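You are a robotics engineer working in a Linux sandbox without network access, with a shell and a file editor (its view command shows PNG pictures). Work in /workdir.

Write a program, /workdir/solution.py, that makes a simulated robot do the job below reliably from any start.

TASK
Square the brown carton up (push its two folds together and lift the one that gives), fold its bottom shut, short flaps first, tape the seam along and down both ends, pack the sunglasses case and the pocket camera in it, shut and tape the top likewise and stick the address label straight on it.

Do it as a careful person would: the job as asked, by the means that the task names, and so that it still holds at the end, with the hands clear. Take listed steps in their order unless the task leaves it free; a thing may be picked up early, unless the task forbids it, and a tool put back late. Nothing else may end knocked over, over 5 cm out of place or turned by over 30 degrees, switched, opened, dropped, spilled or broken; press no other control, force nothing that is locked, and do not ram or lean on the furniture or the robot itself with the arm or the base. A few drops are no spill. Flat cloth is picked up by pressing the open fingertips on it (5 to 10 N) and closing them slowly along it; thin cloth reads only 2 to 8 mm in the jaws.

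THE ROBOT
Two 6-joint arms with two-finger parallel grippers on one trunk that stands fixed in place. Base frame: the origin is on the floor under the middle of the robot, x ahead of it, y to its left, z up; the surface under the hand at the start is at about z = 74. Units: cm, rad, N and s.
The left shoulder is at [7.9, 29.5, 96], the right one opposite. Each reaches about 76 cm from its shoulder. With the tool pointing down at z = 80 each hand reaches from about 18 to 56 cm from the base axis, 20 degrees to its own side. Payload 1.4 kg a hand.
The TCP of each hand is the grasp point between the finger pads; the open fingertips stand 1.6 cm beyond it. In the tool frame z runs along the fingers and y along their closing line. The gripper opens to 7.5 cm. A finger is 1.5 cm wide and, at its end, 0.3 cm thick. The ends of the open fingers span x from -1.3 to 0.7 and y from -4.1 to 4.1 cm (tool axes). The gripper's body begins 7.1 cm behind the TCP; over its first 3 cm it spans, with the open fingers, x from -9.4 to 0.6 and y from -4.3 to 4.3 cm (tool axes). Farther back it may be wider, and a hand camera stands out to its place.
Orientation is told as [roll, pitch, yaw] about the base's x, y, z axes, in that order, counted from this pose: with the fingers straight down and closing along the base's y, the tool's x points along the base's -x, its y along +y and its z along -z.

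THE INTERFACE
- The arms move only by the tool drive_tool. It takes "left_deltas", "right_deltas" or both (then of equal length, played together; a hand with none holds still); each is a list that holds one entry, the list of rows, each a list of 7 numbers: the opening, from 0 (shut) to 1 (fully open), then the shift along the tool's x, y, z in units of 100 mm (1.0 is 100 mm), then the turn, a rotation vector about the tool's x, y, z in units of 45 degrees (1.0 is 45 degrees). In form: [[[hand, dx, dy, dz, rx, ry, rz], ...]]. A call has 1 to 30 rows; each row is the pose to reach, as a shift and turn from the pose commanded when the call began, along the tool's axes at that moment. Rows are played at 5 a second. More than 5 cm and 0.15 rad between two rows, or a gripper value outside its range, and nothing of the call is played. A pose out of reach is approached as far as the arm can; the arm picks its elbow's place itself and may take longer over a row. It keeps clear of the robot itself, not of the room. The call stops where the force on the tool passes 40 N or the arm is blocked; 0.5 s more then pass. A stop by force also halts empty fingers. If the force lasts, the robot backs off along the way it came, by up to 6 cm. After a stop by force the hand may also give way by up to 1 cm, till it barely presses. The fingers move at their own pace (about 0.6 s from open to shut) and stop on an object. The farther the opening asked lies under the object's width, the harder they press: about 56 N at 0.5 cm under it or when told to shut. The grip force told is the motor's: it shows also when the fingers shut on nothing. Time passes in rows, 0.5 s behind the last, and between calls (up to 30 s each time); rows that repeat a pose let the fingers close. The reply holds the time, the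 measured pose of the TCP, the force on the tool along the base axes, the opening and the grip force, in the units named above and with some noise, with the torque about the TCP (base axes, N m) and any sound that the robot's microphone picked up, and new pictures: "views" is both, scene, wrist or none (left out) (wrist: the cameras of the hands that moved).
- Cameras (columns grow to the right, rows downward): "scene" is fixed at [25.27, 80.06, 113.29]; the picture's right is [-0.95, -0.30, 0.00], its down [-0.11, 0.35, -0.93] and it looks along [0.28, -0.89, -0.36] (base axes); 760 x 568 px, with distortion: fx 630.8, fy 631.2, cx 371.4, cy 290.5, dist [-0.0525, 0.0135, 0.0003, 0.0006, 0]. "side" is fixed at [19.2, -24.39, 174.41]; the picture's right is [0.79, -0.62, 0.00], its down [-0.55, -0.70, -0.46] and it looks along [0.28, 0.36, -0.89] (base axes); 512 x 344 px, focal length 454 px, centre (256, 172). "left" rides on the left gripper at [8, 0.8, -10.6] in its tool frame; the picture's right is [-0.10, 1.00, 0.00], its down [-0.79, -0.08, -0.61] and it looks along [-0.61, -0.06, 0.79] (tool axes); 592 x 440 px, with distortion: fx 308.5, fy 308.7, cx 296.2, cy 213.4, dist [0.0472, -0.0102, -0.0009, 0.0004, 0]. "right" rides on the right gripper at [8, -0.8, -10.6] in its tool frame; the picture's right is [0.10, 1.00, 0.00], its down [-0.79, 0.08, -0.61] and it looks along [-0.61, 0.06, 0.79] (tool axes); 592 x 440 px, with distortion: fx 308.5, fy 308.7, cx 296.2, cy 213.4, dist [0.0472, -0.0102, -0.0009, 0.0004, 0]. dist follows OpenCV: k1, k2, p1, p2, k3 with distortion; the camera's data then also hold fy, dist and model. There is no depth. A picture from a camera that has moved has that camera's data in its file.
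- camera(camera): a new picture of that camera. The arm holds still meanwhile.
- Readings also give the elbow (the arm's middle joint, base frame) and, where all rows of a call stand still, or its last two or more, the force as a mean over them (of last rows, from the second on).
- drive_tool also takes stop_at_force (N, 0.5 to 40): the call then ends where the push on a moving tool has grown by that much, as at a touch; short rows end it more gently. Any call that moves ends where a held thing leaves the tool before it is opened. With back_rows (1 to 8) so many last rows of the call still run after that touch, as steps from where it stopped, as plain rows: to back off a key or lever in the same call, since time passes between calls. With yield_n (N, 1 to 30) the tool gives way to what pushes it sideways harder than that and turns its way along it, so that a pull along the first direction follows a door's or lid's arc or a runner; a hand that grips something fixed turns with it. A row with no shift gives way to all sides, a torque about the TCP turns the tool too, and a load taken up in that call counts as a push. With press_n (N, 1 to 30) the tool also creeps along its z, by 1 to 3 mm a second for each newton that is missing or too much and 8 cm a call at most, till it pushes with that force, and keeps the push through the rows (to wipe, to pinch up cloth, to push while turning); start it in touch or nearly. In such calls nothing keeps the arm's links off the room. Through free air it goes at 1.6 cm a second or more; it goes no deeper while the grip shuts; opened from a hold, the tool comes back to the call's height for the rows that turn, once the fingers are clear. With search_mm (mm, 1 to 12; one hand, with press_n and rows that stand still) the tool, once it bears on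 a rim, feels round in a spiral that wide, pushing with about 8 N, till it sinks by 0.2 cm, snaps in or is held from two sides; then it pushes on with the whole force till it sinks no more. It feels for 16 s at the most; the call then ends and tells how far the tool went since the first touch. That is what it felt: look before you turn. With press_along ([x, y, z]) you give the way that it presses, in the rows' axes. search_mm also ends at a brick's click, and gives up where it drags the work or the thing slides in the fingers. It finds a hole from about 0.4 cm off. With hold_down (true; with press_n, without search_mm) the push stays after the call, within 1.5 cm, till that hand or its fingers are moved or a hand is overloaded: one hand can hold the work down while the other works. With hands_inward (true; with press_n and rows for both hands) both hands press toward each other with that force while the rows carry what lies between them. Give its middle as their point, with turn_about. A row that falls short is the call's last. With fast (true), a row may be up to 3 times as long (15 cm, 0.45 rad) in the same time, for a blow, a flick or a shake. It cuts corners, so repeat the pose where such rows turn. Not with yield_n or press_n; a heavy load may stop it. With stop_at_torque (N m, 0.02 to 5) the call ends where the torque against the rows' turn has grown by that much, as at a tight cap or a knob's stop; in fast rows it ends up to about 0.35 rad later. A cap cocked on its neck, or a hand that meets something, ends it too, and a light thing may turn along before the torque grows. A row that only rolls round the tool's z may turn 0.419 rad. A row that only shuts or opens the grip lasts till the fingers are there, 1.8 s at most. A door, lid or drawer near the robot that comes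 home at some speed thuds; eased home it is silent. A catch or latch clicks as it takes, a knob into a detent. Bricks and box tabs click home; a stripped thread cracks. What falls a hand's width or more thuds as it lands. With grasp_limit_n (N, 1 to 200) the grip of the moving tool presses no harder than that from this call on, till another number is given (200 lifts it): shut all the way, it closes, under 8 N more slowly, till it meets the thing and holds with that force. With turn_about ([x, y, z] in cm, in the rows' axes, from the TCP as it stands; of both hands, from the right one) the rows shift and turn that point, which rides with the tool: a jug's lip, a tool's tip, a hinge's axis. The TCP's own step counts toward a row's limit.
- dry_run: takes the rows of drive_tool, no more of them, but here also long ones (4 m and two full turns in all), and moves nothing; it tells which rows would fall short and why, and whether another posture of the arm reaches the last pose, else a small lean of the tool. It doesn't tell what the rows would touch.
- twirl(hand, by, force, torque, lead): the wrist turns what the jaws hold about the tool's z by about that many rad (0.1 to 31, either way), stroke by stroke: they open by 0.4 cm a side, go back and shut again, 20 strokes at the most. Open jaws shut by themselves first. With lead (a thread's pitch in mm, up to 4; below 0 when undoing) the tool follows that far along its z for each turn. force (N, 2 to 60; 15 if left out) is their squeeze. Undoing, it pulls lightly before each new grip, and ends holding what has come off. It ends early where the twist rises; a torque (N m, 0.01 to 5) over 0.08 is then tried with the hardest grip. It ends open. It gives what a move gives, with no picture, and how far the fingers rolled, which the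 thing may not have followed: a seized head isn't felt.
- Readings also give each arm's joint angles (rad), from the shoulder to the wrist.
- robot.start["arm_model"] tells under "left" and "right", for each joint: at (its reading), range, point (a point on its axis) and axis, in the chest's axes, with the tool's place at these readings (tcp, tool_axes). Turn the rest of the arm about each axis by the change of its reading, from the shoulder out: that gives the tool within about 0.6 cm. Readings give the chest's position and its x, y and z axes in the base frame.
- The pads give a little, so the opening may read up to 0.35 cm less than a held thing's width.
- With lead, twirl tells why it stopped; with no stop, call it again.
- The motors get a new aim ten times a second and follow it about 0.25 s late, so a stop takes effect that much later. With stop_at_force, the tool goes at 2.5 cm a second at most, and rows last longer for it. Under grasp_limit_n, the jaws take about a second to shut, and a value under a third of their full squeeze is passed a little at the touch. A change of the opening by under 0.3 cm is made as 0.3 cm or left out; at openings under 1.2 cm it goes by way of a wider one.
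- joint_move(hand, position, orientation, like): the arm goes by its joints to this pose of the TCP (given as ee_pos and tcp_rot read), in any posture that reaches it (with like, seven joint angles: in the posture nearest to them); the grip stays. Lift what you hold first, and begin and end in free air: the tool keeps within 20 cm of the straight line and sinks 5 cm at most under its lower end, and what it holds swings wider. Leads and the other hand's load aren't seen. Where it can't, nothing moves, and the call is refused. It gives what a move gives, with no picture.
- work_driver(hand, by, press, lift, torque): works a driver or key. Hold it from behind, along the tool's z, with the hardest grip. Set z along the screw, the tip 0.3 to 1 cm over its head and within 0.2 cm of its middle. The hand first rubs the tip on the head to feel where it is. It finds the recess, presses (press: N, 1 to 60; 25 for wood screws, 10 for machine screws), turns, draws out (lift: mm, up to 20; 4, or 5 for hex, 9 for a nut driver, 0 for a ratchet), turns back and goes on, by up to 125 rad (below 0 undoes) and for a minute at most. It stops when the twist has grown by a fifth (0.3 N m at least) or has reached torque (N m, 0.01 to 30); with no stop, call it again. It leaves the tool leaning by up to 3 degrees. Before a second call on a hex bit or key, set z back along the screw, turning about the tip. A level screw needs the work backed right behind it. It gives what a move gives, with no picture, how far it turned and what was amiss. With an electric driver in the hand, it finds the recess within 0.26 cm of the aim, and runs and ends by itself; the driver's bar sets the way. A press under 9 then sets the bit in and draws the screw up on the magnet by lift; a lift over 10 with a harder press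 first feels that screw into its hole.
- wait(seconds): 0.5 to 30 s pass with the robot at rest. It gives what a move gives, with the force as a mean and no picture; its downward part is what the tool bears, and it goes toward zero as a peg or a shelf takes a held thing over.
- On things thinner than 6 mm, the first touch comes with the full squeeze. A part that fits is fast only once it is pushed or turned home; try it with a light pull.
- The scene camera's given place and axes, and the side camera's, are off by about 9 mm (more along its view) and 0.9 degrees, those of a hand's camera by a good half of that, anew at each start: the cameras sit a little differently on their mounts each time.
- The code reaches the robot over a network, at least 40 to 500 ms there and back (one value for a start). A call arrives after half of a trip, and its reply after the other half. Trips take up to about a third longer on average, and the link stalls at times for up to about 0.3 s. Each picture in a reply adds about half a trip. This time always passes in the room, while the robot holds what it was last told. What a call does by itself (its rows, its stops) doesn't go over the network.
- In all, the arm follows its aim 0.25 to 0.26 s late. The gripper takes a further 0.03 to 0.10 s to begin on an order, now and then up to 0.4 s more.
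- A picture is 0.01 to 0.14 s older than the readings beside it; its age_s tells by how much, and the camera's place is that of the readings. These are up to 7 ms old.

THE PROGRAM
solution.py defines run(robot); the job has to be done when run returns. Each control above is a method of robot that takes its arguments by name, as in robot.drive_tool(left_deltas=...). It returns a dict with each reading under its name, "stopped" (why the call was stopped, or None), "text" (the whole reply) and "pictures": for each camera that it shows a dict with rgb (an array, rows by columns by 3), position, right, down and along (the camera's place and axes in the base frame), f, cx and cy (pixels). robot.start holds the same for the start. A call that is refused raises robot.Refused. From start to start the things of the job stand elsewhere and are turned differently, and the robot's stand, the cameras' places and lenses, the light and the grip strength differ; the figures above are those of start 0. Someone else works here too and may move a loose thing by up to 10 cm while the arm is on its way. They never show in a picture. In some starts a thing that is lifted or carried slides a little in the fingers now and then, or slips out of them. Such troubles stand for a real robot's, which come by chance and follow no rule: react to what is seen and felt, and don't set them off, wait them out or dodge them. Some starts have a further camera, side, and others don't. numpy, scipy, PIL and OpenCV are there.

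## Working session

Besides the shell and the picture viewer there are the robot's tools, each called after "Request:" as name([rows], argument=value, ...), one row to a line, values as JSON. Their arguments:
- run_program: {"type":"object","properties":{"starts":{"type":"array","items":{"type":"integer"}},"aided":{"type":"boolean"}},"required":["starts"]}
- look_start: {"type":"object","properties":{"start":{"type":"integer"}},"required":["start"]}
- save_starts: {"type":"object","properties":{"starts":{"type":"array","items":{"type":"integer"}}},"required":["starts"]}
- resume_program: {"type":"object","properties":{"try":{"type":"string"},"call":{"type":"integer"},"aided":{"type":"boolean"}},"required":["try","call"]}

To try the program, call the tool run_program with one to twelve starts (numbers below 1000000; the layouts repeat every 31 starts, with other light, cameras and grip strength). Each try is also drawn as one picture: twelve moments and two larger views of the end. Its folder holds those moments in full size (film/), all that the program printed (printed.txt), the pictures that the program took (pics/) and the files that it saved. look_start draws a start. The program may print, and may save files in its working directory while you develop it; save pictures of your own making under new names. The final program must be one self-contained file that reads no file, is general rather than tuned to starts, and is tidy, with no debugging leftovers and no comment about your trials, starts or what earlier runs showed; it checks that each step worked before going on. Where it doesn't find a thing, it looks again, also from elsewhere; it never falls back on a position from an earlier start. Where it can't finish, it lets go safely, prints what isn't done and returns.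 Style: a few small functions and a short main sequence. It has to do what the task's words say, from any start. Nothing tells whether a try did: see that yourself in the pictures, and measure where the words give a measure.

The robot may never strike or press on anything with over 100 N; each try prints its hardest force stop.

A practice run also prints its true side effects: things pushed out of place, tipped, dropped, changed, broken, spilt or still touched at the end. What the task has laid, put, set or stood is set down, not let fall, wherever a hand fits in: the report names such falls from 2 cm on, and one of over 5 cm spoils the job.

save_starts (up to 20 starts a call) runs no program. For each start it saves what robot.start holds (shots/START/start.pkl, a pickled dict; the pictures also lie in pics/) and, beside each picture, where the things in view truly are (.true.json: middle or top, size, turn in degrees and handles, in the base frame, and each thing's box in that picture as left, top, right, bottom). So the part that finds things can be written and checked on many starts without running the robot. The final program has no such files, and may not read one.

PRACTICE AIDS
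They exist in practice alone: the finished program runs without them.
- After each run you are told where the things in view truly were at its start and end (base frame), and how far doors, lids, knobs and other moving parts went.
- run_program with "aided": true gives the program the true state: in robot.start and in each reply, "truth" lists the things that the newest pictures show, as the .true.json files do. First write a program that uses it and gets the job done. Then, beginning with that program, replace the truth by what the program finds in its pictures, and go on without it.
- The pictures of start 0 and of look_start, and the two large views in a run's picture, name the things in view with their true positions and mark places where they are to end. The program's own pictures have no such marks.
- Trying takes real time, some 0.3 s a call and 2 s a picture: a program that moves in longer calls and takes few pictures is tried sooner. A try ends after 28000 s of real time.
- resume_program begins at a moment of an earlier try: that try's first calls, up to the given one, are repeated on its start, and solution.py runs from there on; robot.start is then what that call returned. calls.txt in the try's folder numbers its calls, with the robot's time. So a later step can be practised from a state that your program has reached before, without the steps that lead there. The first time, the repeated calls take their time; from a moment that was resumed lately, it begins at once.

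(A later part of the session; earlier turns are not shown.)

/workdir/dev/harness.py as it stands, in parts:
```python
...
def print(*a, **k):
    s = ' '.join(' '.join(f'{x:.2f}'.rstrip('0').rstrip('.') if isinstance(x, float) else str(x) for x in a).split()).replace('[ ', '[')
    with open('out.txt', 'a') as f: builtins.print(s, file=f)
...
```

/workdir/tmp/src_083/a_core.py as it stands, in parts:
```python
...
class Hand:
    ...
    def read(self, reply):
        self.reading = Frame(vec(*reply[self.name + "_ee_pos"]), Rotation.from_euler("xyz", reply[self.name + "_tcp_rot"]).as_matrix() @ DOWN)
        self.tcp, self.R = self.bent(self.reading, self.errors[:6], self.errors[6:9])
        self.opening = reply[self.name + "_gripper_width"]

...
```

```bash
cd /workdir && cat src/b3_job.py
```

```text
# ---------------------------------------------------------------- finding the things

def viewing_way(point, azimuth, slant, distance, roll=0.0):
    """A pose that has a point in the free half of the hand's picture."""
    sight = tool(azimuth, slant, roll)
    R = sight @ turn(Y, 17)
    return Way(point - distance * sight[:, 2] + R @ vec(-8, 0, 12.2), R, WIDE)


def safe_to_look(job, hand, way):
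    """Whether a hand can go to a way, well over the things on the table and away from the robot itself."""
    q, margin = hand.joints(way)
    if margin < 9 or q[2] > 116:
        return False
    balls = hand.balls(way)
    return ((balls[:, 2] - balls[:, 3]).min() > 92 and balls[:, 0].max() < 56 and clearance(balls, SHOULDERS) > 2
            and clearance(balls, job.carton_space()) > 2 and gap_between(balls, hand.other.balls(rest_way(hand.other, 15))) > 6)


def varied_viewpoints(job, hand, point, count):
    """Poses to see a point from that differ as much as they can in every joint, in the order of the wrist's roll."""
    options = itertools.product(range(-180, 180, 20), (20, 35, 50, 62), (36, 46), (-90, -45, 0, 45, 90))
    ways = [way for way in (viewing_way(point, *option) for option in options) if safe_to_look(job, hand, way)]
    angles = np.array([hand.joints(way)[0] for way in ways])
    scaled, chosen = angles / angles.std(0), [0]
    while len(chosen) < count:
        chosen.append(np.linalg.norm(scaled[:, None] - scaled[chosen], axis=2).min(1).argmax())
    return [ways[k] for k in sorted(chosen, key=lambda k: angles[k, 5])]


def open_to_view(job, point, hand, way):
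    """1 if the line of sight from a way to a point passes well clear of the label feeder."""
    if job.feeder is None or norm(point - job.feeder.p) < 5:
        return 1
    sight = unit(way.p + way.R @ (hand.mount.p - FINGERTIP) - point)
    return clearance(beads(point + 4 * sight, point + 20 * sight, 0, 9), job.feeder_blocks()) / 5


def next_viewpoint(job, hands, point, views):
    """The handiest hand and pose to see a point from, well away from where the views were taken."""
    def viewpoints():
        options = itertools.product(range(-120, 121, 15), (-4, 8, 20, 32, 44, 56), (30, 36, 44, 52), (0, -45, 45))
        for (aside, *more), hand in itertools.product(sorted(options, key=lambda option: abs(option - vec(0, 30, 44, 0)) @ (1, 2, 2, 0.7)), hands):
            way = viewing_way(point, heading(point - shoulder(hand.side)) + aside, *more)
            if all(norm(way.p - view.reading.at(*FINGERTIP)) > 9 for view in views[-3:]) and safe_to_look(job, hand, way):
                yield hand, way
    return easiest(viewpoints(), functools.partial(open_to_view, job, point)) or (hands[0], rest_way(hands[0], -10))


def view_from(job, hand, way):
    job.rig.travel({hand: way, hand.other: rest_way(hand.other, 15)}, must_arrive=False)
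    return take_views(job.rig, [hand])


def take_views(rig, hands):
    rig.call("wait", seconds=0.6)
    return [hand.look() for hand in hands]


def calibrate(rig, views, flat):
    """Work out the arms' errors from views of the flat carton. Tells where it lies and how well each view agrees."""
    def sighting(view):
        """The carton's edges in one view, wherever the arm's errors have put them."""
        rough = search(tube_parts, flat, [view], 7, range(-12, 13, 3))[0]

        def scene(numbers):
            return tube_parts(rough.child(nudge(numbers)))
        return view.edges(scene(fit(scene, np.zeros(6), (2, 2, 1, 3, 3, 3), [view])[0]), 3)

    def scene(numbers):
        for view in views:
            view.camera = view.hand.camera(view.reading, numbers[3:].reshape(2, -1)[int(view.hand.side < 0)])
        return corners_of(tube_parts(level(*numbers[:2], TABLE, numbers[2])))

    def misses(numbers):
        corners = scene(numbers)
        return np.concatenate([found.misses(view, corners) for found, view in zip(edges, views)])
    spread = np.r_[10, 10, 20, ERROR_SPREAD, ERROR_SPREAD] / 4    # edge points share their errors, so they count for less
    numbers = guess = np.r_[flat.p[:2], flat.yaw, np.zeros(len(spread) - 3)]
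    edges = [sighting(view) for view in views]
    for scale in (20, 6, 2, 0.7, 0.7):
        numbers = solve(misses, numbers, guess, spread, scale, rounds=1)
        corners, flat = scene(numbers), level(*numbers[:2], TABLE, numbers[2])
        if scale <= 2:
            edges = [view.edges(tube_parts(flat), 3 + scale) for view in views]
    for hand, errors in zip(rig.hands, numbers[3:].reshape(2, -1)):
        hand.errors = errors
    return flat, vec(*(found.agreeing(view, corners) for found, view in zip(edges, views)))


def table_edge(views):
    """How far ahead of the robot the pale table begins."""
    xs = np.arange(14, 42, 0.5)
    rows = [np.linspace((x, -15, TABLE), (x, 40, TABLE), 100) for x in xs]
    pale, in_sight = np.transpose([sum(view.share("white", row) for view in views) for row in rows])
    shares = pale / (in_sight + 20)
    return xs[(shares[3:] - shares[:-3]).argmax()] + 0.75


class Job:
    """The robot, and what it knows of the things on the table."""

    def __init__(self, robot):
        self.rig = Rig(robot)
        self.carton = self.gun = self.gun_home = self.gun_board = self.tray = self.feeder = self.leaflet = self.edge = self.spot = self.tape_spot = self.label = None
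        self.loose = {}    # what still lies on the tray
        self.opened = 2.0    # the angle between the carton's walls
        self.flaps = np.zeros(4)    # how far the left, right, far and near flap are folded in
        self.carton_seen_at = None    # after how many moves

    def is_shut(self):
        return self.flaps[2:].min() > 80

    def carton_space(self):
        """A block that holds the carton and its flaps."""
        if self.carton is None:
            return []
        top = self.carton.p[2] + (FLAP * cosd(self.flaps.min()) if self.carton.p[2] > TABLE else SHORT * sind(self.opened) + 1)
        return [(level(*self.carton.p[:2], TABLE, self.carton.yaw), vec(13, 13, top - TABLE))]

    def blocks(self, *but):
        """What the hands have to keep clear of."""
        blocks = [*self.boards(), *self.feeder_blocks(), (self.leaflet, vec(5, 26, 15))]
        blocks += [(frame, SIZES[name] / 2) for name, frame in self.loose.items() if name not in but]
        blocks += [(Frame(self.gun.at(*ROLL), turn(Z, angle)), vec(4.9, 2.7, 2.9)) for angle in (0, 60, 120)]
        return blocks + [(self.gun.moved(-9.3, -1.7), vec(6, 1.1, 1.7)), (self.gun.moved(11, -3.5), vec(4.3, 2.8, 2.9))]

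    def feeder_blocks(self):
        return [(self.feeder.moved(2.9, 0, -3.8), vec(5.4, 5.9, 3.75)), (self.feeder.moved(-2.85, 0, -0.15), vec(0.35, 4.8, 0.1))]

    def boards(self):
        return [(self.tray, TRAY), (self.gun_board, GUN_BOARD)]

    def room_around(self, spot, half):
        """How far a rectangle on the table is from the tray and the tape gun's board."""
        grid = itertools.product(np.linspace(-half[0], half[0], 7), np.linspace(-half[1], half[1], 9), TRAY[2:])
        return clearance(np.pad(spot.p + np.array(list(grid)) @ spot.R.T, ((0, 0), (0, 1))), self.boards())

    def is_free(self, spot, from_edge, from_tray):
        """Whether the carton can stand on a spot."""
        return spot.p[0] >= self.edge + from_edge and self.room_around(spot, CARTON) > from_tray

    def free_spot(self, x, yaw):
        """The place nearest to the robot's middle where the carton can stand."""
        return easiest([(level(x, y, TABLE, yaw),) for y in np.arange(0, 20, 0.5)], lambda spot: self.is_free(spot, 0, 2.5))[0]

    def find(self, what, model, guess, hands, enough=0.62, **options):
        """Look for a thing from one place after another, till it is plain or two looks agree. Two hands look first from where they rest."""
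        views, aim = [], guess
        for _ in range(7):
            views += view_from(self, *next_viewpoint(self, hands, aim.p, views)) if views or len(hands) == 1 else take_views(self.rig, hands)
            frame, shape, share = locate(model, guess, views[-3:], **options)
            self.seen(what, frame, shape, share, views[-3:], model)
            if share > enough or share > 0.45 and aim is not guess and frame.near(aim, 0.7, 4):
                self.rig.travel({hand: rest_way(hand) for hand in self.rig.hands})
                return frame, shape, views[-3:]
            aim = frame if share > 0.35 else guess
        raise Trouble(f"the {what} was not found")

    def find_lying(self, angles, foot=FLAP):
        """Where the carton lies, and how far it is open: about one of the angles."""
        if self.carton_seen_at != self.rig.moves:
            self.carton, (self.opened,), _ = self.find("lying carton", functools.partial(tube_parts, foot=foot), level(*self.carton.p[:2], TABLE, self.carton.yaw),
                                                       self.rig.hands, shapes=[(angle,) for angle in angles], slack=(3,))
            self.carton_seen_at = self.rig.moves
        return self.carton

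    def find_upright(self):
        """Where the carton stands. A flap that plainly stands otherwise than expected is noted."""
        if self.carton_seen_at != self.rig.moves:
            self.carton, shape, views = self.find("carton", carton_parts, self.carton, self.rig.hands, shapes=[(0, *self.flaps)], slack=CARTON_SLACK)
            self.carton_seen_at = self.rig.moves
            for k, others in enumerate([] if self.is_shut() else [(0, 28, 86)] * 2 + [(0, 52)] * 2):
                angles = (shape[k + 1], *others)
                scores = [sum(view.agreement(carton_parts(self.carton, *shape[:k + 1], angle, *shape[k + 2:]), ZERO[None])[0] for view in views) for angle in angles]
                if max(scores) > scores[0] + 7:
                    self.flaps[k] = angles[np.argmax(scores)]
                    self.note("FLAP", k, vec(*scores))
        return self.carton

    def find_gun(self):
        self.gun = self.find("tape gun", gun_parts, self.gun, [self.rig.left], 0.75)[0]
        return self.gun

    def resting_at(self, name, place):
        """An item at a place, on the tray or beside it."""
        floor = TRAY_TOP if (abs(self.tray.local(place.p)) < TRAY)[:2].all() else TABLE
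        return level(*place.p[:2], floor + SIZES[name][2] / 2, place.yaw)

    def find_loose(self, name):
        found, _, views = self.find(name, MODELS[name], self.loose[name], [self.rig.right], span=13, turns=range(-48, 49, 6))
        self.loose[name] = found if name == "label" else locate(MODELS[name], self.resting_at(name, found), views, 1, (0,))[0]
        return self.loose[name]

    def last_look(self, hand, what, frame):
        """Where the hand that is about to take a thing sees it, unless it has been moved."""
        views = [hand.look()]
        (near, _, share), (anywhere, _, best) = locate(MODELS[what], frame, views, 1, (0,)), locate(MODELS[what], frame, views)
        self.seen(what, near, (), share, views, MODELS[what])
        expect(best < max(0.5, share + 0.05) or anywhere.near(frame, 2, 10), f"the {what} has been moved")
        return near if share > 0.5 else frame

    def find_hanging_label(self, hand, guess):
        def label(numbers):
            return guess.moved(BENDS_AT).child(nudge(numbers[:6])).moved(-BENDS_AT)

        def scene(numbers):
            return hanging_parts(label(numbers), numbers[6])
        views = take_views(self.rig, [hand])
        starts = [vec(x, y, 0, 0, 0, angle, SAG) for x, y, angle in itertools.product((0, 1.5), (0, -1.5, 1.5), (0, -12, 12))]
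        numbers, (share,) = max((fit(scene, start, (0.6, 0.6, 0.4, 3, 5, 8, 6), views, (20, 14, 8, 5, 3)) for start in starts), key=lambda found: found[1][0])
        self.seen("hanging", label(numbers), numbers, share, views, lambda frame, *numbers: scene(vec(*numbers)))
        expect(share > 0.42, "the label is not in the jaws")
        return label(numbers)


def get_to_know_arms(job):
    """Find the flat carton and use it to work out the arms' errors. Tells the views that were taken of it."""
    rig = job.rig
    rig.travel({hand: above(hand, hand.way, 103) for hand in rig.hands})
    for swing in (-40, -25, -55):
        rig.travel({hand: rest_way(hand, swing) for hand in rig.hands})
        flat = search(tube_parts, level(45, 20, TABLE, 0), take_views(rig, rig.hands), 18, range(-40, 41, 5))[0]
        views = [view for hand in rig.hands for way in varied_viewpoints(job, hand, flat.at(0, -SHORT / 2), 9) for view in view_from(job, hand, way)]
        job.carton, shares = calibrate(rig, views, flat)
        job.note("calibrated", (shares * 100).round(), *(hand.errors for hand in rig.hands))
        if np.median(shares) > 0.6:
            return views
    raise Trouble("the flat carton was not found")


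def survey(job):
    job.edge = table_edge(get_to_know_arms(job))
    job.gun = job.find("tape gun", gun_parts, level(45, 41, GUN_HEIGHT, 0), [job.rig.left], 0.75, span=16)[0]
    job.gun_board = job.gun.moved(0.7, 0, TABLE + TRAY[2] - GUN_HEIGHT)
    job.tray = job.find("tray", tray_parts, level(48, -23, TABLE + TRAY[2], 0), [job.rig.right], 0.5, span=20, turns=range(0, 360, 10))[0]
    job.loose = on_tray(job.tray)
    job.feeder = job.loose["label"]
    job.leaflet = level(max(60, job.carton.p[0] + 15) + 5, job.carton.p[1] - SHORT / 2, TABLE, 0)
    job.spot, job.tape_spot = job.free_spot(max(36, job.edge + 8.5), 0), job.free_spot(max(38.5, job.edge + 10.5), TAPING_YAW)
```

```bash
cd /workdir && cat > dev/cr.py <<'E'
import glob,re,sys
for d in sorted(sum((glob.glob(f'/workdir/runs/{p}*') for p in sys.argv[1:]),[])):
    try: s=open(d+'/out.txt').read()
    except: continue
    s=s.split('== square_up')[0]
    lg=re.findall(r'\] let go .* lw=(\d+)',s)
    c=re.findall(r'\] crease (\S+) (\S+) (\S+) L\[\S+ +\S+ +(\S+?) *\]e\[ *(\S+) +(\S+) +(\S+?) *\] R\[.*?\]e\[ *(\S+) +(\S+) +(\S+?) *\]',s)
    if not c: continue
    c=[[float(x) for x in r] for r in c]
    first=[r for r in c[:3]]
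    print(d.split('/')[-1].replace('start',''),lg,' '.join(f"{r[0]:.0f}:z{r[3]-74:.1f},y{r[5]:.1f}" for r in first),'maxLz %.1f maxLy %.1f maxR %.1f'%(max(r[3] for r in c)-74,max(abs(r[5]) for r in c),max((r[7]**2+r[8]**2+r[9]**2)**.5 for r in c)), 'slide',max(r[1] for r in c))
E
python3 dev/cr.py 077 078 08; sed -n 150,436p src/a_core.py
```

```text
077_62 [] 18:z0.4,y0.0 28:z0.4,y0.3 38:z0.4,y0.3 maxLz 0.5 maxLy 0.5 maxR 1.7 slide 9.0
077_67 [] 13:z0.3,y-0.1 23:z0.3,y0.2 33:z0.3,y0.2 maxLz 0.6 maxLy 1.6 maxR 1.3 slide 2.0
077_71 [] 14:z0.3,y0.1 24:z0.3,y0.4 34:z0.3,y0.4 maxLz 0.6 maxLy 0.4 maxR 0.6 slide 8.0
077_73 [] 36:z0.3,y-0.0 46:z0.3,y0.0 55:z0.4,y0.0 maxLz 0.4 maxLy 0.1 maxR 1.2 slide 0.0
077_75 [] 18:z0.4,y-0.0 28:z0.4,y0.3 38:z0.4,y0.2 maxLz 0.6 maxLy 0.4 maxR 2.1 slide 7.0
077_78 [] 52:z0.4,y-0.3 60:z0.2,y-0.1 60:z0.2,y-0.1 maxLz 0.5 maxLy 0.3 maxR 0.7 slide 7.0
077_80 [] 17:z0.8,y-0.5 27:z0.8,y-0.1 37:z0.8,y-0.0 maxLz 0.8 maxLy 0.5 maxR 0.8 slide 10.0
077_84 [] 13:z0.4,y0.0 23:z0.4,y0.3 33:z0.5,y0.2 maxLz 0.5 maxLy 0.5 maxR 1.8 slide 4.0
077_85 [] 15:z0.2,y0.1 25:z0.5,y0.4 35:z0.4,y0.3 maxLz 0.5 maxLy 0.6 maxR 0.8 slide 9.0
077_87 [] 13:z0.4,y0.1 23:z0.4,y0.3 33:z0.4,y0.2 maxLz 0.9 maxLy 1.4 maxR 1.2 slide 4.0
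077_88 [] 14:z0.4,y-0.1 24:z0.4,y0.2 34:z0.4,y0.2 maxLz 0.5 maxLy 0.7 maxR 2.3 slide 8.0
078_100 ['14'] 16:z0.4,y0.2 26:z0.3,y0.3 36:z0.4,y0.2 maxLz 0.7 maxLy 0.5 maxR 0.6 slide 4.0
078_101 ['2', '16'] 15:z0.3,y0.4 25:z0.4,y0.6 35:z0.4,y0.5 maxLz 0.5 maxLy 0.7 maxR 1.0 slide 7.0
078_102 ['17'] 16:z0.4,y0.3 26:z0.3,y0.5 36:z0.4,y0.4 maxLz 0.8 maxLy 0.5 maxR 0.5 slide 6.0
078_103 ['22'] 22:z0.3,y-0.1 32:z0.3,y0.2 42:z0.4,y0.3 maxLz 0.5 maxLy 0.5 maxR 1.9 slide 6.0
078_105 ['18'] 18:z0.3,y0.1 28:z0.3,y0.4 38:z0.4,y0.4 maxLz 0.5 maxLy 0.4 maxR 0.7 slide 7.0
078_111 ['17'] 16:z0.7,y-0.1 26:z0.7,y0.2 36:z0.7,y0.2 maxLz 0.8 maxLy 2.0 maxR 1.7 slide 11.0
078_93 ['21'] 19:z0.3,y-0.1 29:z0.4,y0.2 39:z0.4,y0.2 maxLz 0.5 maxLy 0.5 maxR 1.7 slide 6.0
078_94 ['15'] 14:z0.4,y0.2 24:z0.4,y0.4 34:z0.4,y0.3 maxLz 0.5 maxLy 0.4 maxR 0.8 slide 6.0
078_95 ['14'] 13:z0.4,y0.1 23:z0.4,y0.3 33:z0.4,y0.2 maxLz 0.7 maxLy 1.9 maxR 1.5 slide 4.0
078_96 ['18'] 16:z0.5,y-0.2 26:z0.5,y0.1 36:z0.5,y0.1 maxLz 0.6 maxLy 0.6 maxR 0.7 slide 7.0
078_97 ['40'] 19:z0.4,y-0.0 29:z0.4,y0.3 39:z0.4,y0.3 maxLz 0.5 maxLy 0.6 maxR 0.8 slide 10.0
078_99 ['15'] 16:z0.4,y0.2 26:z0.4,y0.4 36:z0.4,y0.2 maxLz 0.4 maxLy 0.4 maxR 0.8 slide 7.0
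085_125 ['16'] 16:z0.4,y-0.2 26:z0.5,y0.2 36:z0.5,y0.2 maxLz 0.5 maxLy 0.7 maxR 0.8 slide 5.33
085_132 ['21'] 18:z0.3,y0.2 28:z0.4,y0.4 38:z0.3,y0.3 maxLz 1.0 maxLy 0.4 maxR 2.2 slide 8.0
086_115 ['16'] 16:z0.2,y0.1 26:z0.3,y0.3 36:z0.3,y0.2 maxLz 0.5 maxLy 0.7 maxR 1.6 slide 1.0
086_116 ['17'] 17:z0.4,y0.1 27:z0.4,y0.4 37:z0.4,y0.3 maxLz 0.5 maxLy 0.6 maxR 1.3 slide 8.0
086_117 ['18'] 17:z0.4,y0.2 27:z0.5,y0.3 37:z0.5,y0.3 maxLz 0.6 maxLy 0.5 maxR 1.5 slide 5.0
086_118 ['15'] 16:z0.3,y0.2 26:z0.3,y0.3 36:z0.3,y0.2 maxLz 0.8 maxLy 0.5 maxR 0.7 slide 3.0
086_124 ['20'] 19:z0.4,y-0.2 29:z0.4,y0.1 39:z0.4,y0.1 maxLz 0.5 maxLy 0.3 maxR 0.7 slide 9.0
086_125 ['14'] 14:z0.5,y0.1 24:z0.5,y0.3 34:z0.5,y0.3 maxLz 0.5 maxLy 0.3 maxR 1.5 slide 9.0
086_127 ['18'] 16:z0.3,y-0.1 26:z0.3,y0.2 36:z0.3,y0.3 maxLz 0.5 maxLy 0.5 maxR 1.3 slide 6.0
086_128 ['37'] 17:z0.3,y0.3 27:z0.4,y0.5 37:z0.3,y0.4 maxLz 0.8 maxLy 0.5 maxR 1.3 slide 9.0
086_129 ['18'] 17:z0.3,y0.1 27:z0.4,y0.4 37:z0.3,y0.3 maxLz 0.5 maxLy 0.4 maxR 1.5 slide 1.0
086_132 ['20'] 18:z0.2,y0.3 28:z0.5,y0.4 38:z0.1,y0.3 maxLz 0.9 maxLy 0.5 maxR 2.7 slide 8.0
086_133 ['16'] 16:z0.4,y0.3 26:z1.6,y2.0 36:z1.3,y1.9 maxLz 1.9 maxLy 2.7 maxR 8.6 slide 12.0
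086_135 ['18'] 17:z0.3,y0.1 27:z0.3,y0.4 37:z0.3,y0.3 maxLz 0.5 maxLy 0.8 maxR 1.0 slide 5.0
def tool(azimuth, lean, roll=0.0):
    """Tool axes with the fingers leaning from straight down to point toward an azimuth."""
    return turn(Z, azimuth) @ turn(Y, -lean) @ turn(Z, roll) @ DOWN


def shoulder(side):
    return vec(6, 30 * side, 96)


def arm_joints(side, tcp, R):
    """Joint angles for a pose, and by about how many degrees it lies within the arm's range."""
    wrist = tcp + R @ WRIST - shoulder(side)
    swing = heading(wrist)
    M = turn(Z, -swing) @ R @ DOWN
    pitch, roll = heading((M[2, 2], M[0, 2])), heading((M[1, 1], M[1, 0]))
    lean = -np.degrees(np.arcsin(np.clip(M[1, 2], -1, 1)))
    out, up = norm(wrist[:2]) - 2 + WRIST_LINK * sind(pitch), wrist[2] + WRIST_LINK * cosd(pitch)
    span = np.hypot(out, up)
    elbow = np.degrees(np.arccos(np.clip((span ** 2 - UPPER_ARM ** 2 - FOREARM ** 2) / (2 * UPPER_ARM * FOREARM), -1, 1)))
    lift = heading((up, out)) - heading((UPPER_ARM + FOREARM * cosd(elbow), FOREARM * sind(elbow)))
    q = vec(swing, lift, elbow, pitch + 180 - lift - elbow, lean, roll)
    return q, min((q - JOINT_LOW).min(), (JOINT_HIGH - q).min(), 4 * (UPPER_ARM + FOREARM - span))


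def arm_chain(side, q):
    """The pose for joint angles, with a point on each joint's axis and the axes."""
    A = turn(Z, q[0])
    points = [shoulder(side), shoulder(side) + 2 * A[:, 0]]
    for length, slope in zip((UPPER_ARM, FOREARM, WRIST_LINK), np.cumsum(q[1:4])):
        points.append(points[-1] + length * A @ turn(Y, slope)[:, 2])
    B = A @ turn(Y, q[1:4].sum() - 180)
    C = B @ turn(X, q[4])
    R = C @ turn(Z, q[5]) @ DOWN
    axes = [Z, A[:, 1], A[:, 1], A[:, 1], B[:, 0], C[:, 2]]
    return points[-1] - R @ WRIST, R, np.array(points + points[-1:]), np.array(axes)


def beads(start, end, radius, count):
    return np.column_stack([np.linspace(start, end, count), np.full(count, radius)])


def hand_beads(side, opening):
    """Balls (x, y, z, radius in tool axes) that fill the gripper, its camera and the wrist."""
    parts = [beads((-4.4, 0, -10), (-4.4, 0, -19), 3.0, 4), beads((1, 0, -10), (8, 0, -11), 1.0, 4),
             [(8.4, 0.8 * side, -11.2, 1.8)], beads((-8, 0, -7.2), (-0.8, 0, -7.2), 1.4, 4)]
    for s in (-1, 1):
        plate, finger = s * max(3.1, opening / 2 + 1.3), s * (opening / 2 + 0.2)
        parts += [beads((-8, plate, -7.2), (-0.8, plate, -7.2), 1.4, 4),
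                  beads((-0.3, finger, 0), (-0.5, finger + 0.5 * s, -5), 0.6, 4), [(0, finger, 1.3, 0.2)],
                  beads((-1.9, finger, 0), (-8.4, finger + 0.5 * s, -5.5), 0.6, 6)]
    return np.vstack(parts)


def clearance(balls, blocks):
    """The least distance from balls to blocks, each a frame and its half sizes."""
    least = np.inf
    for frame, half in blocks:
        d = np.abs(frame.local(balls[:, :3])) - half
        least = min(least, (np.linalg.norm(d.clip(0), axis=1) + d.max(1).clip(None, 0) - balls[:, 3]).min())
    return least


def gap_between(balls, others):
    return (np.linalg.norm(balls[:, None, :3] - others[:, :3], axis=2) - balls[:, 3:] - others[:, 3]).min()


class Hand:
    """One arm: what it reads, what it was last told, and the point of it that does the work."""

    def __init__(self, rig, name, side):
        self.rig, self.name, self.side = rig, name, side
        self.point, self.load, self.load_at = FINGERTIP, 0.0, ZERO
        self.way, self.aside = Way(ZERO, DOWN, WIDE), False
        self.errors = np.zeros(len(ERROR_SPREAD))
        self.grey = None    # the table as the hand's camera shows it
        self.read(rig.robot.start)
        self.mount = self.reading.inverse().child(camera_frame(rig.robot.start["pictures"][name]))
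        self.resync()

    @property
    def other(self):
        return self.rig.hands[self.side > 0]

    def read(self, reply):
        self.reading = Frame(vec(*reply[self.name + "_ee_pos"]), Rotation.from_euler("xyz", reply[self.name + "_tcp_rot"]).as_matrix() @ DOWN)
        self.tcp, self.R = self.bent(self.reading, self.errors[:6], self.errors[6:9])
        self.opening = reply[self.name + "_gripper_width"]

    def bent(self, pose, angles, shift):
        """A pose of the tool after each joint has turned a little and the whole arm has shifted."""
        q = arm_joints(self.side, *pose)[0]
        (p0, R0), (p1, R1) = arm_chain(self.side, q)[:2], arm_chain(self.side, q + angles)[:2]
        return Frame(pose.p + p1 - p0 + shift, R1 @ R0.T @ pose.R)

    def camera(self, reading, errors):
        """Where the hand's camera truly is at a reading of the tool."""
        return self.bent(reading, errors[:6], errors[6:9]).child(self.mount).child(nudge(errors[9:]))

    def look(self):
        return View(self, self.rig.call("camera", camera=self.name)["pictures"][self.name])

    @property
    def p(self):
        return self.tcp + self.R @ self.point

    def resync(self):
        """After a stop the robot counts from where the hand is."""
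        self.sent, self.bias = self.reading, ZERO
        self.way = Way(self.p, self.R, self.way.grip)

    def work_with(self, point=FINGERTIP, load=0.0, load_at=ZERO):
        """From now on ways are for this point (tool axes), and the arm bears this load."""
        self.way = self.way.shifted(self.way.R @ (point - self.point))
        self.point, self.load, self.load_at = point, load, load_at

    def joints(self, way):
        return arm_joints(self.side, way.p - way.R @ self.point, way.R)

    def balls(self, way):
        """Balls that fill the hand at a way, and the wrist's motor that stands out behind it."""
        balls = hand_beads(self.side, way.grip or 0.0)
        _, _, points, axes = arm_chain(self.side, self.joints(way)[0])
        return np.vstack([np.column_stack([(balls[:, :3] - self.point) @ way.R.T + way.p, balls[:, 3]]),
                          beads(points[4] + 3 * axes[4], points[4] + 7.6 * axes[4], 2.9, 3)])

    def forearm(self, way):
        points = arm_chain(self.side, self.joints(way)[0])[2]
        return np.vstack([beads(points[2], points[3], 3.5, 8), beads(points[3], points[4], 3.5, 3)])

    def ease(self, ways, blocks=()):
        """1 if the ways are well in reach and clear of the blocks, under 0 if they are not at all."""
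        return min(1.0, *(min(self.joints(w)[1] / 10, clearance(self.balls(w), [DECK, *blocks])) for w in ways))

    def command(self, way):
        """The pose to ask for, so that the soft joints come to rest at the way and push as it says."""
        tcp, R, points, axes = arm_chain(self.side, self.joints(way)[0])
        torque = np.cross(axes, tcp + R @ self.point - points) @ way.push
        torque += np.cross(axes, tcp + R @ self.load_at - points) @ Z * self.load
        return self.bent(Frame(way.p - way.R @ self.point, way.R), torque / JOINT_STIFFNESS - self.errors[:6], self.bias - self.errors[6:9])

    def between(self, a, b, share, by_joints):
        if by_joints:
            tcp, R = arm_chain(self.side, (1 - share) * self.joints(a)[0] + share * self.joints(b)[0])[:2]
            return Way(tcp + R @ self.point, R, b.grip)
        R = a.R @ matrix(share * rotvec(a.R.T @ b.R))
        return Way(a.p + share * (b.p - a.p), R, b.grip, a.push + share * (b.push - a.push))

    def rows_needed(self, a, b, step, by_joints):
        poses = [self.command(self.between(a, b, share, by_joints)) for share in np.linspace(0, 1, 5)]
        rates = [max(norm(p - p0) / step, norm(rotvec(R0.T @ R)) / 0.13) for (p0, R0), (p, R) in zip(poses, poses[1:])]
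        return max(1, int(np.ceil(4 * max(rates))))

    def send(self, poses):
        """The poses as rows, which count from the pose that was sent last."""
        (p0, R0), self.sent = self.sent, poses[-1][:2]
        return [[[float(grip / WIDE), *(R0.T @ (p - p0) / 10).tolist(), *(rotvec(R0.T @ R) * 4 / np.pi).tolist()] for p, R, grip in poses]]

    def miss(self, firmly=False):
        """By how much the hand is off its way. Unless firmly, the direction it pushes in is left out."""
        miss = self.way.p - self.p
        return miss if firmly or not self.way.push.any() else miss - miss @ unit(self.way.push) * unit(self.way.push)

    def move(self, *ways, **options):
        return self.rig.move({self: list(ways)}, **options)

    def settle(self, way, **options):
        return self.rig.settle({self: way}, **options)

    def set_jaws(self, grip, **options):
        return self.move(self.way.jaws(grip), hold=2, **options)

    def holds(self, width, within):
        """Whether the jaws come to rest on something of this width."""
        before = np.inf
        while self.opening < before - 0.05:
            before = self.opening
            self.rig.call("wait", seconds=0.5)
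        return abs(self.opening - width) < within

    def back_off(self, by):
        """Stop pushing, without dragging along what the hand touches, and move away."""
        self.bias, here = ZERO, Way(self.p, self.way.R)
        self.move(here, here, here.shifted(by), step=2)


class Rig:
    """Both arms, moved along ways."""

    def __init__(self, robot):
        self.robot, self.heard, self.moves = robot, "", 0
        self.left, self.right = self.hands = Hand(self, "left", 1), Hand(self, "right", -1)

    def call(self, name, **arguments):
        try:
            reply = getattr(self.robot, name)(**arguments)
        except self.robot.Refused as refusal:
            raise Trouble(str(refusal)) from refusal
        self.heard += f" {reply.get('heard') or ''}"
        if "left_ee_pos" in reply:
            for hand in self.hands:
                hand.read(reply)
        return reply

    def has_heard(self, sound):
        """Whether there was such a sound since this was last asked."""
        heard, self.heard = self.heard, ""
        return sound in heard

    def move(self, plans, step=3.5, hold=0, steer=0.0, firmly=False, by_joints=False, **options):
        """Play each hand's ways together. With steer, that share of the miss is made up for from then on."""
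        plans = {hand: [ways] if isinstance(ways, Way) else ways for hand, ways in plans.items()}
        rows = {hand: [] for hand in plans}
        for k in range(max(map(len, plans.values()))):
            goals = {hand: ways[min(k, len(ways) - 1)] for hand, ways in plans.items()}
            goals = {hand: way.jaws(hand.way.grip) if way.grip is None else way for hand, way in goals.items()}
            count = max(hand.rows_needed(hand.way, goal, step, by_joints) for hand, goal in goals.items())
            for hand, goal in goals.items():
                rows[hand] += [hand.between(hand.way, goal, (i + 1) / count, by_joints) for i in range(count)]
                hand.way = goal
        went = self.play({hand: ways + ways[-1:] * hold for hand, ways in rows.items()}, options)
        for hand in plans:
            hand.bias = np.clip(hand.bias + steer * hand.miss(firmly), -3, 3)
        return went

    def play(self, rows, options):
        """Tells whether all rows were in reach."""
        rows = {hand: self.within_limits(hand, ways) for hand, ways in rows.items()}
        length, self.moves = max(map(len, rows.values())), self.moves + 1
        for first in range(0, length, 30):
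            parts = {hand: (poses + poses[-1:] * length)[first:min(first + 30, length)] for hand, poses in rows.items()}
            reply = self.call("drive_tool", **{hand.name + "_deltas": hand.send(part) for hand, part in parts.items()}, **options)
            fell_short = re.search(r"out of reach.*?row (\d+)", reply["text"])
            for hand, part in parts.items():
                if reply["stopped"] or fell_short:
                    hand.resync()
                if fell_short and not reply["stopped"]:
                    hand.sent = part[int(fell_short[1]) - 1][:2]
            expect(not reply["stopped"], reply["stopped"])
            if fell_short:
                return False
        return True

    @staticmethod
    def within_limits(hand, ways):
        """The poses to send for these ways, with more put in where a step would be too long."""
        poses, (p0, R0) = [], hand.sent
        for way in ways:
            p, R = hand.command(way)
            swing = rotvec(R0.T @ R)
            count = int(max(norm(p - p0) / 4.8, norm(swing) / 0.145)) + 1
            poses += [(p0 + (p - p0) * i / count, R0 @ matrix(swing * i / count), way.grip) for i in range(1, count + 1)]
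            p0, R0 = p, R
        return poses

    def settle(self, goals, within=0.2, tries=3, firmly=False, **options):
        """Go to the ways and correct until the readings agree with them."""
        for _ in range(tries):
            if not self.move(goals, hold=1, steer=0.8, firmly=firmly, **options):
                return False
            if all(norm(hand.miss(firmly)) < within for hand in goals):
                break
        return True

    def travel(self, plans, must_arrive=True):
        """A long way through free air."""
        if all(norm(way.p - hand.way.p) + norm(way.R - hand.way.R) < 0.01 and way.grip == hand.way.grip for hand, way in plans.items()):
            return
        for hand in plans:
            hand.bias = ZERO
        expect(self.move(plans, by_joints=True) or not must_arrive, "an arm fell short of its way")
        for hand in plans:
            if not hand.load and (norm(hand.miss()) > 1 or norm(rotvec(hand.R.T @ hand.way.R)) > 0.05):
                self.call("wait", seconds=1)
                hand.resync()


def easiest(options, ease):
    """The first of the options that is easy enough, or else the easiest."""
    best, best_ease = None, -np.inf
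    for option in options:
        value = ease(*option)
        if value > best_ease:
            best, best_ease = option, value
        if value >= 1:
            break
    return best
```

```bash
cd /workdir && for d in runs/078_* runs/085_* runs/086_*; do echo "$(basename $d | sed s/start//) $(grep -m2 '\] meet' $d/out.txt | sed -E 's/.*L\[\S+ +\S+ +(\S+) *\]e.*R\[\S+ +\S+ +(\S+) *\]e.*/\1 \2/' | tr '\n' ' ')"; done | column -c 160; dev/r 086_start128 380 700 150 "TROUBLE|==|tape_seam|STOP|gun"
```

```text
[382] seen tape gun [44.2 56.2] -55 q81 err[0.2 0.7]1
[384] gun gripped L[39.7 60.1 75.6]e[-0.1 0.1 0.1] C[35.3,19.9,86.1]y-141t90 bbf=53 fbf=53 ftf=1 lbf=89 lw=87
[403] gun released L[37.7 62.2 82.4]e[1.9 -2. 0.3] R[29.7 6.1 107.2]e[0.1 -0.1 -0.1] C[35.3,19.9,86.1]y-141t90 bbf=53 fbf=53 ftf=1 lbf=89 lw=87
[405] STOP None ['left hand out of reach, approached as far as the arm can: row 22 (row 22: the arm would meet the other arm; short by 1.4 cm and 0.10
tape_seam: an arm fell short of its way
[405] TROUBLE L[27.3 17.9 106.9]e[0. 0. 0.] R[27.4 4.9 107.3]e[2.4 1.2 -0.2] C[35.3,19.9,86.1]y-141t90 bbf=53 fbf=53 ftf=1 lbf=89 lw=87
[422] seen tape gun [44.1 56.2] -57 q96 err[0.3 0.7]0
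[426] seen tape gun [44. 56.1] -56 q84 err[0.2 0.6]1
[428] gun gripped L[39.6 60.4 75.8]e[-0.2 -0.1 -0.1] C[35.3,19.9,86.1]y-141t90 bbf=53 fbf=53 ftf=1 lbf=89 lw=87
[512] gun released L[39.1 60. 82.4]e[0.3 0.3 0.3] C[35.2,20.0,86.1]y-141t90 ftf=2 lw=87
[518] STOP None ['right hand out of reach, approached as far as the arm can: row 8 (row 8: the arm would meet the other arm; short by 0.6 cm and 0.0 r
tape_seam: an arm fell short of its way
[518] TROUBLE R[29.6 5.4 107.4]e[0. 0. 0.] C[35.2,20.0,86.1]y-141t90 ftf=2 lw=87
[528] seen tape gun [44. 55.5] -58 q97 err[0.4 0.7]0
[532] seen tape gun [43.9 55.4] -57 q79 err[0.3 0.6]1
[534] gun gripped L[39.5 59.9 76. ]e[-0.1 -0.2 -0.3] C[35.2,20.0,86.1]y-141t90 ftf=2 lw=87
[589] gun released L[39. 59.3 82.4]e[0.3 0.4 0.3] C[35.3,19.9,86.1]y-141t90 btf=1 ftf=1 lw=87
[600] == tape_seam C[35.3,19.9,86.1]y-141t90 btf=1 ftf=1 lw=87
[617] == slide_carton C[34.5,12.3,86.1]y-87t90 btf=1 ftf=1 lw=87
[633] == lay_on_side C[45.0,13.2,88.5]y-91t180 btf=1 ftf=-1 lw=87
[647] == stand_up C[45.0,10.4,79.2]y-90t90 btf=1 ftf=1 lw=87
[660] == drag_to C[43.3,18.3,79.2]y-55t90 btf=-1 ftf=1 lw=87
[671] TROUBLE R[47.4 -13.3 78.5]e[-0.5 -0. -2. ] C[43.3,18.3,79.2]y-55t90 btf=-1 ftf=1 lw=87bash: column: command not found
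```

```bash
cd /workdir && for d in runs/078_* runs/085_* runs/086_*; do echo -n "$(basename $d | sed s/start//) $(grep -m2 '\] meet' $d/out.txt | tail -1| sed -E 's/.*L\[\S+ +\S+ +(\S+) *\]e.*R\[\S+ +\S+ +(\S+) *\]e.*/\1 \2/' | tr '\n' ' ') | "; done; echo; dev/r 086_start128 380 600 250 "^\[(38|39|40|41|50|51|52)|^[a-z]" | grep -v "\] roll"; sed -n '384,407p;505,520p' runs/086_start128/calls.txt | cut -c1-150
```

```text
078_100 74.2 74.3  | 078_101 74.5 74.7  | 078_102 74. 74.4  | 078_103 74.4 74.2  | 078_105 74.3 74.4  | 078_111 74.7 74.4  | 078_93 74.5 74.4  | 078_94 74.1 74.4  | 078_95 74.3 74.5  | 078_96 74.5 74.3  | 078_97 74.5 74.2  | 078_99 74.2 74.5  | 085_125 74.4 74.5  | 085_132 74.3 74.1  | 086_115 74.3 74.4  | 086_116 74.5 74.3  | 086_117 74.5 74.6  | 086_118 74.2 74.5  | 086_124 74.5 74.5  | 086_125 74.4 74.4  | 086_127 74.3 74.3  | 086_128 74.4 74.3  | 086_129 74.3 74.3  | 086_132 74.2 74.1  | 086_133 73.8 74.5  | 086_135 74.3 74.5  | 
[382] seen tape gun [44.2 56.2] -55 q81 err[0.2 0.7]1
[384] gun gripped L[39.7 60.1 75.6]e[-0.1 0.1 0.1] C[35.3,19.9,86.1]y-141t90 bbf=53 fbf=53 ftf=1 lbf=89 lw=87
[393] seen seam [38.6 13.7] -50 [-8. 94. 94. 49. 50.] q92 err[0.4 -0.3]0
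[393] seen tape [55.5 29.3] -137 q0 err[17.2 15.3]-87
[403] gun released L[37.7 62.2 82.4]e[1.9 -2. 0.3] R[29.7 6.1 107.2]e[0.1 -0.1 -0.1] C[35.3,19.9,86.1]y-141t90 bbf=53 fbf=53 ftf=1 lbf=89 lw=87
[405] STOP None ['left hand out of reach, approached as far as the arm can: row 22 (row 22: the arm would meet the other arm; short by 1.4 cm and 0.105 rad)']
tape_seam: an arm fell short of its way
[405] TROUBLE L[27.3 17.9 106.9]e[0. 0. 0.] R[27.4 4.9 107.3]e[2.4 1.2 -0.2] C[35.3,19.9,86.1]y-141t90 bbf=53 fbf=53 ftf=1 lbf=89 lw=87
[419] seen carton [38.7 14.1] -48 [-3. 87. 31. 55. 54.] q74 err[0.4 0.1]3
[512] gun released L[39.1 60. 82.4]e[0.3 0.3 0.3] C[35.2,20.0,86.1]y-141t90 ftf=2 lw=87
[517] seen carton [38.9 14. ] -51 [-1. 88. 90. 95. 88.] q91 err[0.7 -0.1]-0
[518] STOP None ['right hand out of reach, approached as far as the arm can: row 8 (row 8: the arm would meet the other arm; short by 0.6 cm and 0.0 rad)']
tape_seam: an arm fell short of its way
[518] TROUBLE R[29.6 5.4 107.4]e[0. 0. 0.] C[35.2,20.0,86.1]y-141t90 ftf=2 lw=87
[525] seen carton [38.9 13.9] -51 [-1. 87. 90. 92. 88.] q90 err[0.8 -0.2]0
[528] seen tape gun [44. 55.5] -58 q97 err[0.4 0.7]0
384 709.7 s drive_tool
385 710.9 s wait
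386 712.9 s drive_tool
387 717.6 s drive_tool
388 719.1 s drive_tool
389 720.3 s drive_tool
390 721.5 s drive_tool
391 725.4 s drive_tool
392 726.8 s wait
393 727.0 s camera
394 728.6 s wait
395 730.1 s drive_tool
396 731.2 s drive_tool
397 736.0 s drive_tool
398 737.6 s drive_tool
399 738.7 s drive_tool
400 739.9 s drive_tool
401 741.1 s drive_tool
402 742.6 s drive_tool
403 744.0 s drive_tool
404 746.1 s drive_tool
405 751.3 s drive_tool
406 752.8 s drive_tool
407 754.2 s drive_tool
505 921.1 s drive_tool
506 922.5 s drive_tool
507 927.0 s drive_tool
508 928.6 s drive_tool
509 929.7 s drive_tool
510 930.9 s drive_tool
511 932.5 s drive_tool
512 933.8 s drive_tool
513 936.0 s drive_tool
514 941.2 s drive_tool
515 942.6 s wait
516 942.8 s camera
517 943.2 s camera
518 946.0 s drive_tool
519 947.4 s drive_tool
520 948.7 s drive_tool
```

```bash
cd /workdir && dev/r 086_start128 660 760 175 | sed 's/ C\[.*//' ; echo; dev/o 175 086_start124 . | awk '/== pack_case/,/== pack_camera/' | sed 's/ C\[.*//'; echo;  dev/o 175 086_start135 . | awk '/== pack_case/,/== pack_camera/' | sed 's/ C\[.*//'; sed -n 1,200p dev/harness.py | grep -n "def where" -A8
```

```text
[660] seen carton [36.8 14. ] 35 [3. 5. 0. 4. -0.] q78 err[0.5 0.3]0
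[660] == drag_to
[663] seen case [47. -11.8] -2 q97 err[0.4 -0.2]-0
[664] grip case 1.1 [0. -1.4 -0.6] [-0. -0.2 -1. ]
[667] seen case [47. -11.9] -2 q98 err[0.5 -0.3]-0
[670] round [53.6, -13.1, 77.1]y-89t0 R[47.3 -13.2 78.7]e[-0.3 -0.1 -0.9]
[671] round [53.7, -13.1, 77.1]y-89t0 R[47.4 -13.3 78.5]e[-0.5 -0. -2. ]
pack_case: the fingers did not get round the case
[671] TROUBLE R[47.4 -13.3 78.5]e[-0.5 -0. -2. ]
[681] seen carton [36.6 14.3] 36 [4. 7. -3. 4. -1.] q79 err[0.3 0.7]1
[684] seen case [52.8 -13.5] 1 q93 err[0.3 -0.3]-0
[685] slide case [-5. -0. 0.] 0.12 [0.5 0.4 -0.8] [0.6 -0.8 -0. ] [0.1 0.1 -1. ]
[689] slid [54.3, -12.9, 77.1]y-89t0 R[52.2 -14. 78.3]e[1.3 0.4 0.7]
[690] slid [52.5, -12.6, 77.1]y-89t0 R[50.2 -13.6 78.3]e[0.8 0. 0.7]
[691] slid [50.3, -12.5, 77.1]y-88t0 R[47.9 -13.5 78.4]e[0.5 -0.1 0.6]
[697] seen case [49.1 -12.9] 2 q97 err[0.3 -0.2]1
[698] slide case [-2.5 0. 0. ] 1 [0.5 0.2 -0.8] [-0.8 -0.3 -0.6] [0.2 0.1 -1. ]
[704] slid [50.1, -12.5, 77.1]y-89t0 R[47.8 -13.7 78.7]e[2. 0.8 0.3]
[710] seen case [49.9 -12.5] 1 q97 err[0.4 -0.3]0
[711] slide case [-2.5 -0. 0. ] 1 [0.7 0.3 -0.7] [-0.7 -0.3 -0.7] [0.3 0.1 -0.9]
[716] slid [51.7, -11.8, 77.1]y-88t0 R[49.6 -13. 78.7]e[1. 0.5 0.3]
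[717] slid [49.9, -11.8, 78.1]y-86t57 R[42.7 -14.4 75.2]e[5.4 1.9 3.8]
[723] seen case [49.4 -12.2] 4 q84 err[0.8 -0.2]0
[724] grip case -0.27 [0.1 0. -0.3] [0.3 0.1 -1. ]
[727] seen case [49.1 -11.7] 3 q54 err[0.6 0.3]-1
[731] round [49.9, -11.8, 78.1]y-86t56 R[49.5 -11.6 80.6]e[-0.3 -0. -2.4]
pack_case: the fingers did not get round the case
[731] TROUBLE R[49.5 -11.6 80.6]e[-0.3 -0. -2.4]
[741] seen carton [36.6 14.3] 35 [4. 6. -2. 4. -1.] q79 err[0.3 0.6]0
[744] seen case [49.4 -12.2] 4 q79 err[0.8 -0.2]0
[745] slide case [-2.5 0. 0. ] 1 [0.6 0.2 -0.8] [-0.7 -0.3 -0.6] [0.2 0.1 -1. ]
[750] slid [52.8, -11.6, 77.1]y-86t0 R[46.2 -13.7 75.1]e[3.9 1.6 3.9]
[756] seen case [51.8 -12.1] 4 q93 err[0.3 -0.3]-0
[757] slide case [-5. -0. 0.] 0.71 [0.4 0.2 -0.9] [0.4 -0.9 -0. ] [0.2 0.1 -1. ]

[547] == pack_case
[550] seen carton [38.3 4.6] 36 [0. 5. 3. 5. 2.] q74 err[0.4 0.3]1
[554] slid [34.0, 3.9, 76.6]y119t0 R[36.8 6. 79.9]e[-0.1 -0.1 0.4]
[560] seen carton [38.6 4.5] 37 [-1. 3. 3. 5. 5.] q67 err[0.4 0.2]0
[563] seen camera [72.5 -13.6] -175 q66 err[0.2 -0.4]-1
[564] slide camera [12.5 6. 0. ] 1 [0.7 0.4 -0.6] [-0.5 0.9 -0. ] [0.3 0.2 -0.9]
[569] slid [72.5, -13.2, 76.9]y96t0 R[72.7 -13.4 78.3]e[0.3 0.2 0.3]
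[570] slid [71.9, -13.6, 76.9]y96t0 R[70.4 -14.6 78.2]e[0.3 -0.1 0.4]
[571] slid [69.9, -14.7, 76.9]y96t0 R[68.3 -15.7 78.2]e[0. -0.4 0.4]
[572] slid [67.4, -16.2, 76.9]y96t0 R[65.9 -17.2 78.2]e[0.1 -0.4 0.4]
[573] slid [65.1, -17.6, 76.9]y96t0 R[63.6 -18.5 78.3]e[0.1 -0.5 0.3]
[574] slid [62.9, -18.9, 76.9]y96t0 R[61.3 -19.9 78.2]e[-0.1 -0.6 0.4]
[580] seen camera [62.6 -19.4] -175 q62 err[0.1 -0.5]-1
[583] seen camera [62.7 -19.4] -175 q64 err[0.2 -0.6]-1
[584] grip camera 0.5 [-0.1 -0.1 -0.5] [-0.3 -0.2 -0.9]
[587] seen camera [62.6 -19.4] -173 q62 err[0.1 -0.5]1
[590] round [62.6, -19.0, 76.9]y96t0 R[62.8 -19.3 78.3]e[-0.1 -0. -0.5]
[591] round [62.8, -19.0, 76.9]y96t0 R[63.3 -19.1 77.7]e[-0.6 -0.1 -1.3]
pack_camera: the fingers did not get round the camera
[591] TROUBLE R[63.3 -19.1 77.7]e[-0.6 -0.1 -1.3]
[601] seen carton [38.6 4.6] 37 [-1. 4. 3. 5. 5.] q69 err[0.4 0.3]0
[605] slid [34.1, 3.7, 76.6]y123t0 R[36.9 5.7 79.9]e[0.1 0.2 0.4]
[611] seen carton [39. 4.4] 37 [-2. 2. 5. 5. 8.] q69 err[0.6 0.1]-0
[614] seen camera [62.7 -19.3] -177 q67 err[0. -0.4]-3
[615] grip camera 0.1 [-0.1 -0.1 -0.1] [-0.3 -0.2 -0.9]
[618] seen camera [62.8 -19.3] -173 q62 err[0.1 -0.4]1
[621] round [62.8, -19.0, 76.9]y96t0 R[63.1 -19.3 78.7]e[-0.3 0. -0.6]
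[622] round [62.8, -19.0, 76.9]y96t0 R[63.3 -19.2 77.6]e[-0.4 0. -0.8]
[623] gripped [63.1, -18.9, 76.9]y97t0 R[62.9 -19.3 76.9]e[-0. 0.1 -0. ]w5.85
[629] over R[38.2 6.2 98.3]e[-0. 0. -0.2]w5.85
[630] down [38.0, 5.9, 88.5]y130t9 R[38. 6. 88.5]e[0.2 0.3 -0.4]w5.85
[631] down [38.4, 6.2, 83.3]y130t9 R[38.3 6.3 83.3]e[0. 0.1 -0.5]w5.85
[632] down [40.2, 7.6, 80.2]y130t2 R[40.2 7.7 80.3]e[0.3 0.3 -0.2]w5.85
[633] down [40.4, 7.8, 77.1]y130t2 R[40.4 7.8 77.1]e[0.1 0.2 0. ]w5.85
[634] down [40.5, 7.9, 76.7]y129t3 R[40.4 7.9 76.7]e[-0. 0.1 -0.8]w5.88
[635] released [40.7, 8.1, 76.4]y130t0 R[40.7 8.3 76.8]e[-0.3 -0.3 -0.9]
[640] == pack_camera

[525] == pack_case
[528] seen carton [37.9 3. ] 35 [-0. -0. 4. 3. 6.] q72 err[0.3 0.3]0
[532] slid [35.2, 1.3, 76.6]y132t0 R[36.3 4.3 80. ]e[0. 0. 0.4]
[538] seen carton [38.1 3. ] 36 [-1. -6. 5. 4. 6.] q80 err[0.3 0.3]-0
[541] seen camera [55.6 -11.9] -94 q88 err[0. -0.1]-1
[542] grip camera 0.64 [-0. -2.1 -0.6] [-0.1 0.1 -1. ]
[545] seen camera [55.7 -11.9] -94 q80 err[0.1 0. ]-1
[547] round [55.3, -18.0, 76.9]y-180t0 R[53.6 -11.7 77.7]e[-0. 0. -0.2]
[548] round [55.3, -18.1, 76.9]y-180t0 R[53.9 -11.5 76.7]e[-0.3 -0.2 -0.5]
[549] gripped [55.3, -18.1, 76.9]y-180t0 R[53.4 -11.8 76. ]e[0.1 0.1 0.3]w3.9
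pack_camera: the camera is not in the jaws
[553] TROUBLE R[53.3 -11.8 75.7]e[0.2 0.1 0.6]
[563] seen carton [38. 3.1] 36 [-1. -4. 4. 4. 7.] q79 err[0.2 0.4]-0
[567] slid [35.0, 1.1, 76.6]y129t0 R[36.3 4.3 79.8]e[0.1 0.1 0.5]
[573] seen carton [38.2 3. ] 36 [-2. -6. 5. 3. 8.] q74 err[0.3 0.2]-1
[576] seen camera [54.9 -19.2] -90 q88 err[-0.1 -0.2]0
[577] grip camera 1.01 [0. -1. -0.8] [0. 0.1 -1. ]
[580] seen camera [54.7 -19.2] -90 q78 err[-0.2 -0.2]0
[584] round [55.3, -18.1, 76.9]y-180t0 R[54. -19. 78.2]e[-0.3 -0.2 -0.8]
[585] round [55.3, -18.1, 76.9]y-180t0 R[53.9 -19.1 76.5]e[-0.2 -0.1 -0.4]
[586] gripped [55.3, -18.1, 76.9]y-180t0 R[53.9 -19.2 76.3]e[-0.1 0.1 -0.2]w5.58
[591] over R[37.3 4.9 98. ]e[0.1 0.1 0.1]w5.58
[592] down [38.7, 4.8, 89.3]y128t18 R[37.4 5.2 88.9]e[0. -0.3 -0.8]w5.58
[593] down [38.8, 4.9, 83.7]y129t18 R[37.6 5.4 83.3]e[0. -0.3 -0.5]w5.58
[594] down [40.7, 6.4, 80.9]y131t23 R[39.5 6.8 80.5]e[0.2 -0.2 -0.3]w5.58
[595] down [40.7, 6.4, 78.3]y131t23 R[39.6 6.9 77.9]e[0.1 -0.3 -0.8]w5.58
[596] down [41.0, 6.6, 77.5]y127t18 R[39.9 7.1 76.9]e[-0.2 -0.6 -0.9]w5.6
[597] released [41.3, 6.9, 76.4]y126t0 R[39.9 7.1 76.9]e[-0.2 -0.6 -1. ]
[602] == pack_camera
79:    def where(s, name):
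80-        t = s.rig.T.get(NAMES[name]); return f"{t['centre']}y{t['yaw']:.0f}t{t['tilt']}" if t else ''
81-    def lab(s):
82-        t = s.rig.T.get('address label'); return f"{t['centre']} y{t['yaw']} t{t['tilt']} {t.get('foot_top_z')}" if t else ''
83-    def snap(s, *names):
84-        for c in names: s.rig.call('camera', camera=c)
85-def run(robot):
86-    job = TrueJob(robot)
87-    try: experiment(job)
```

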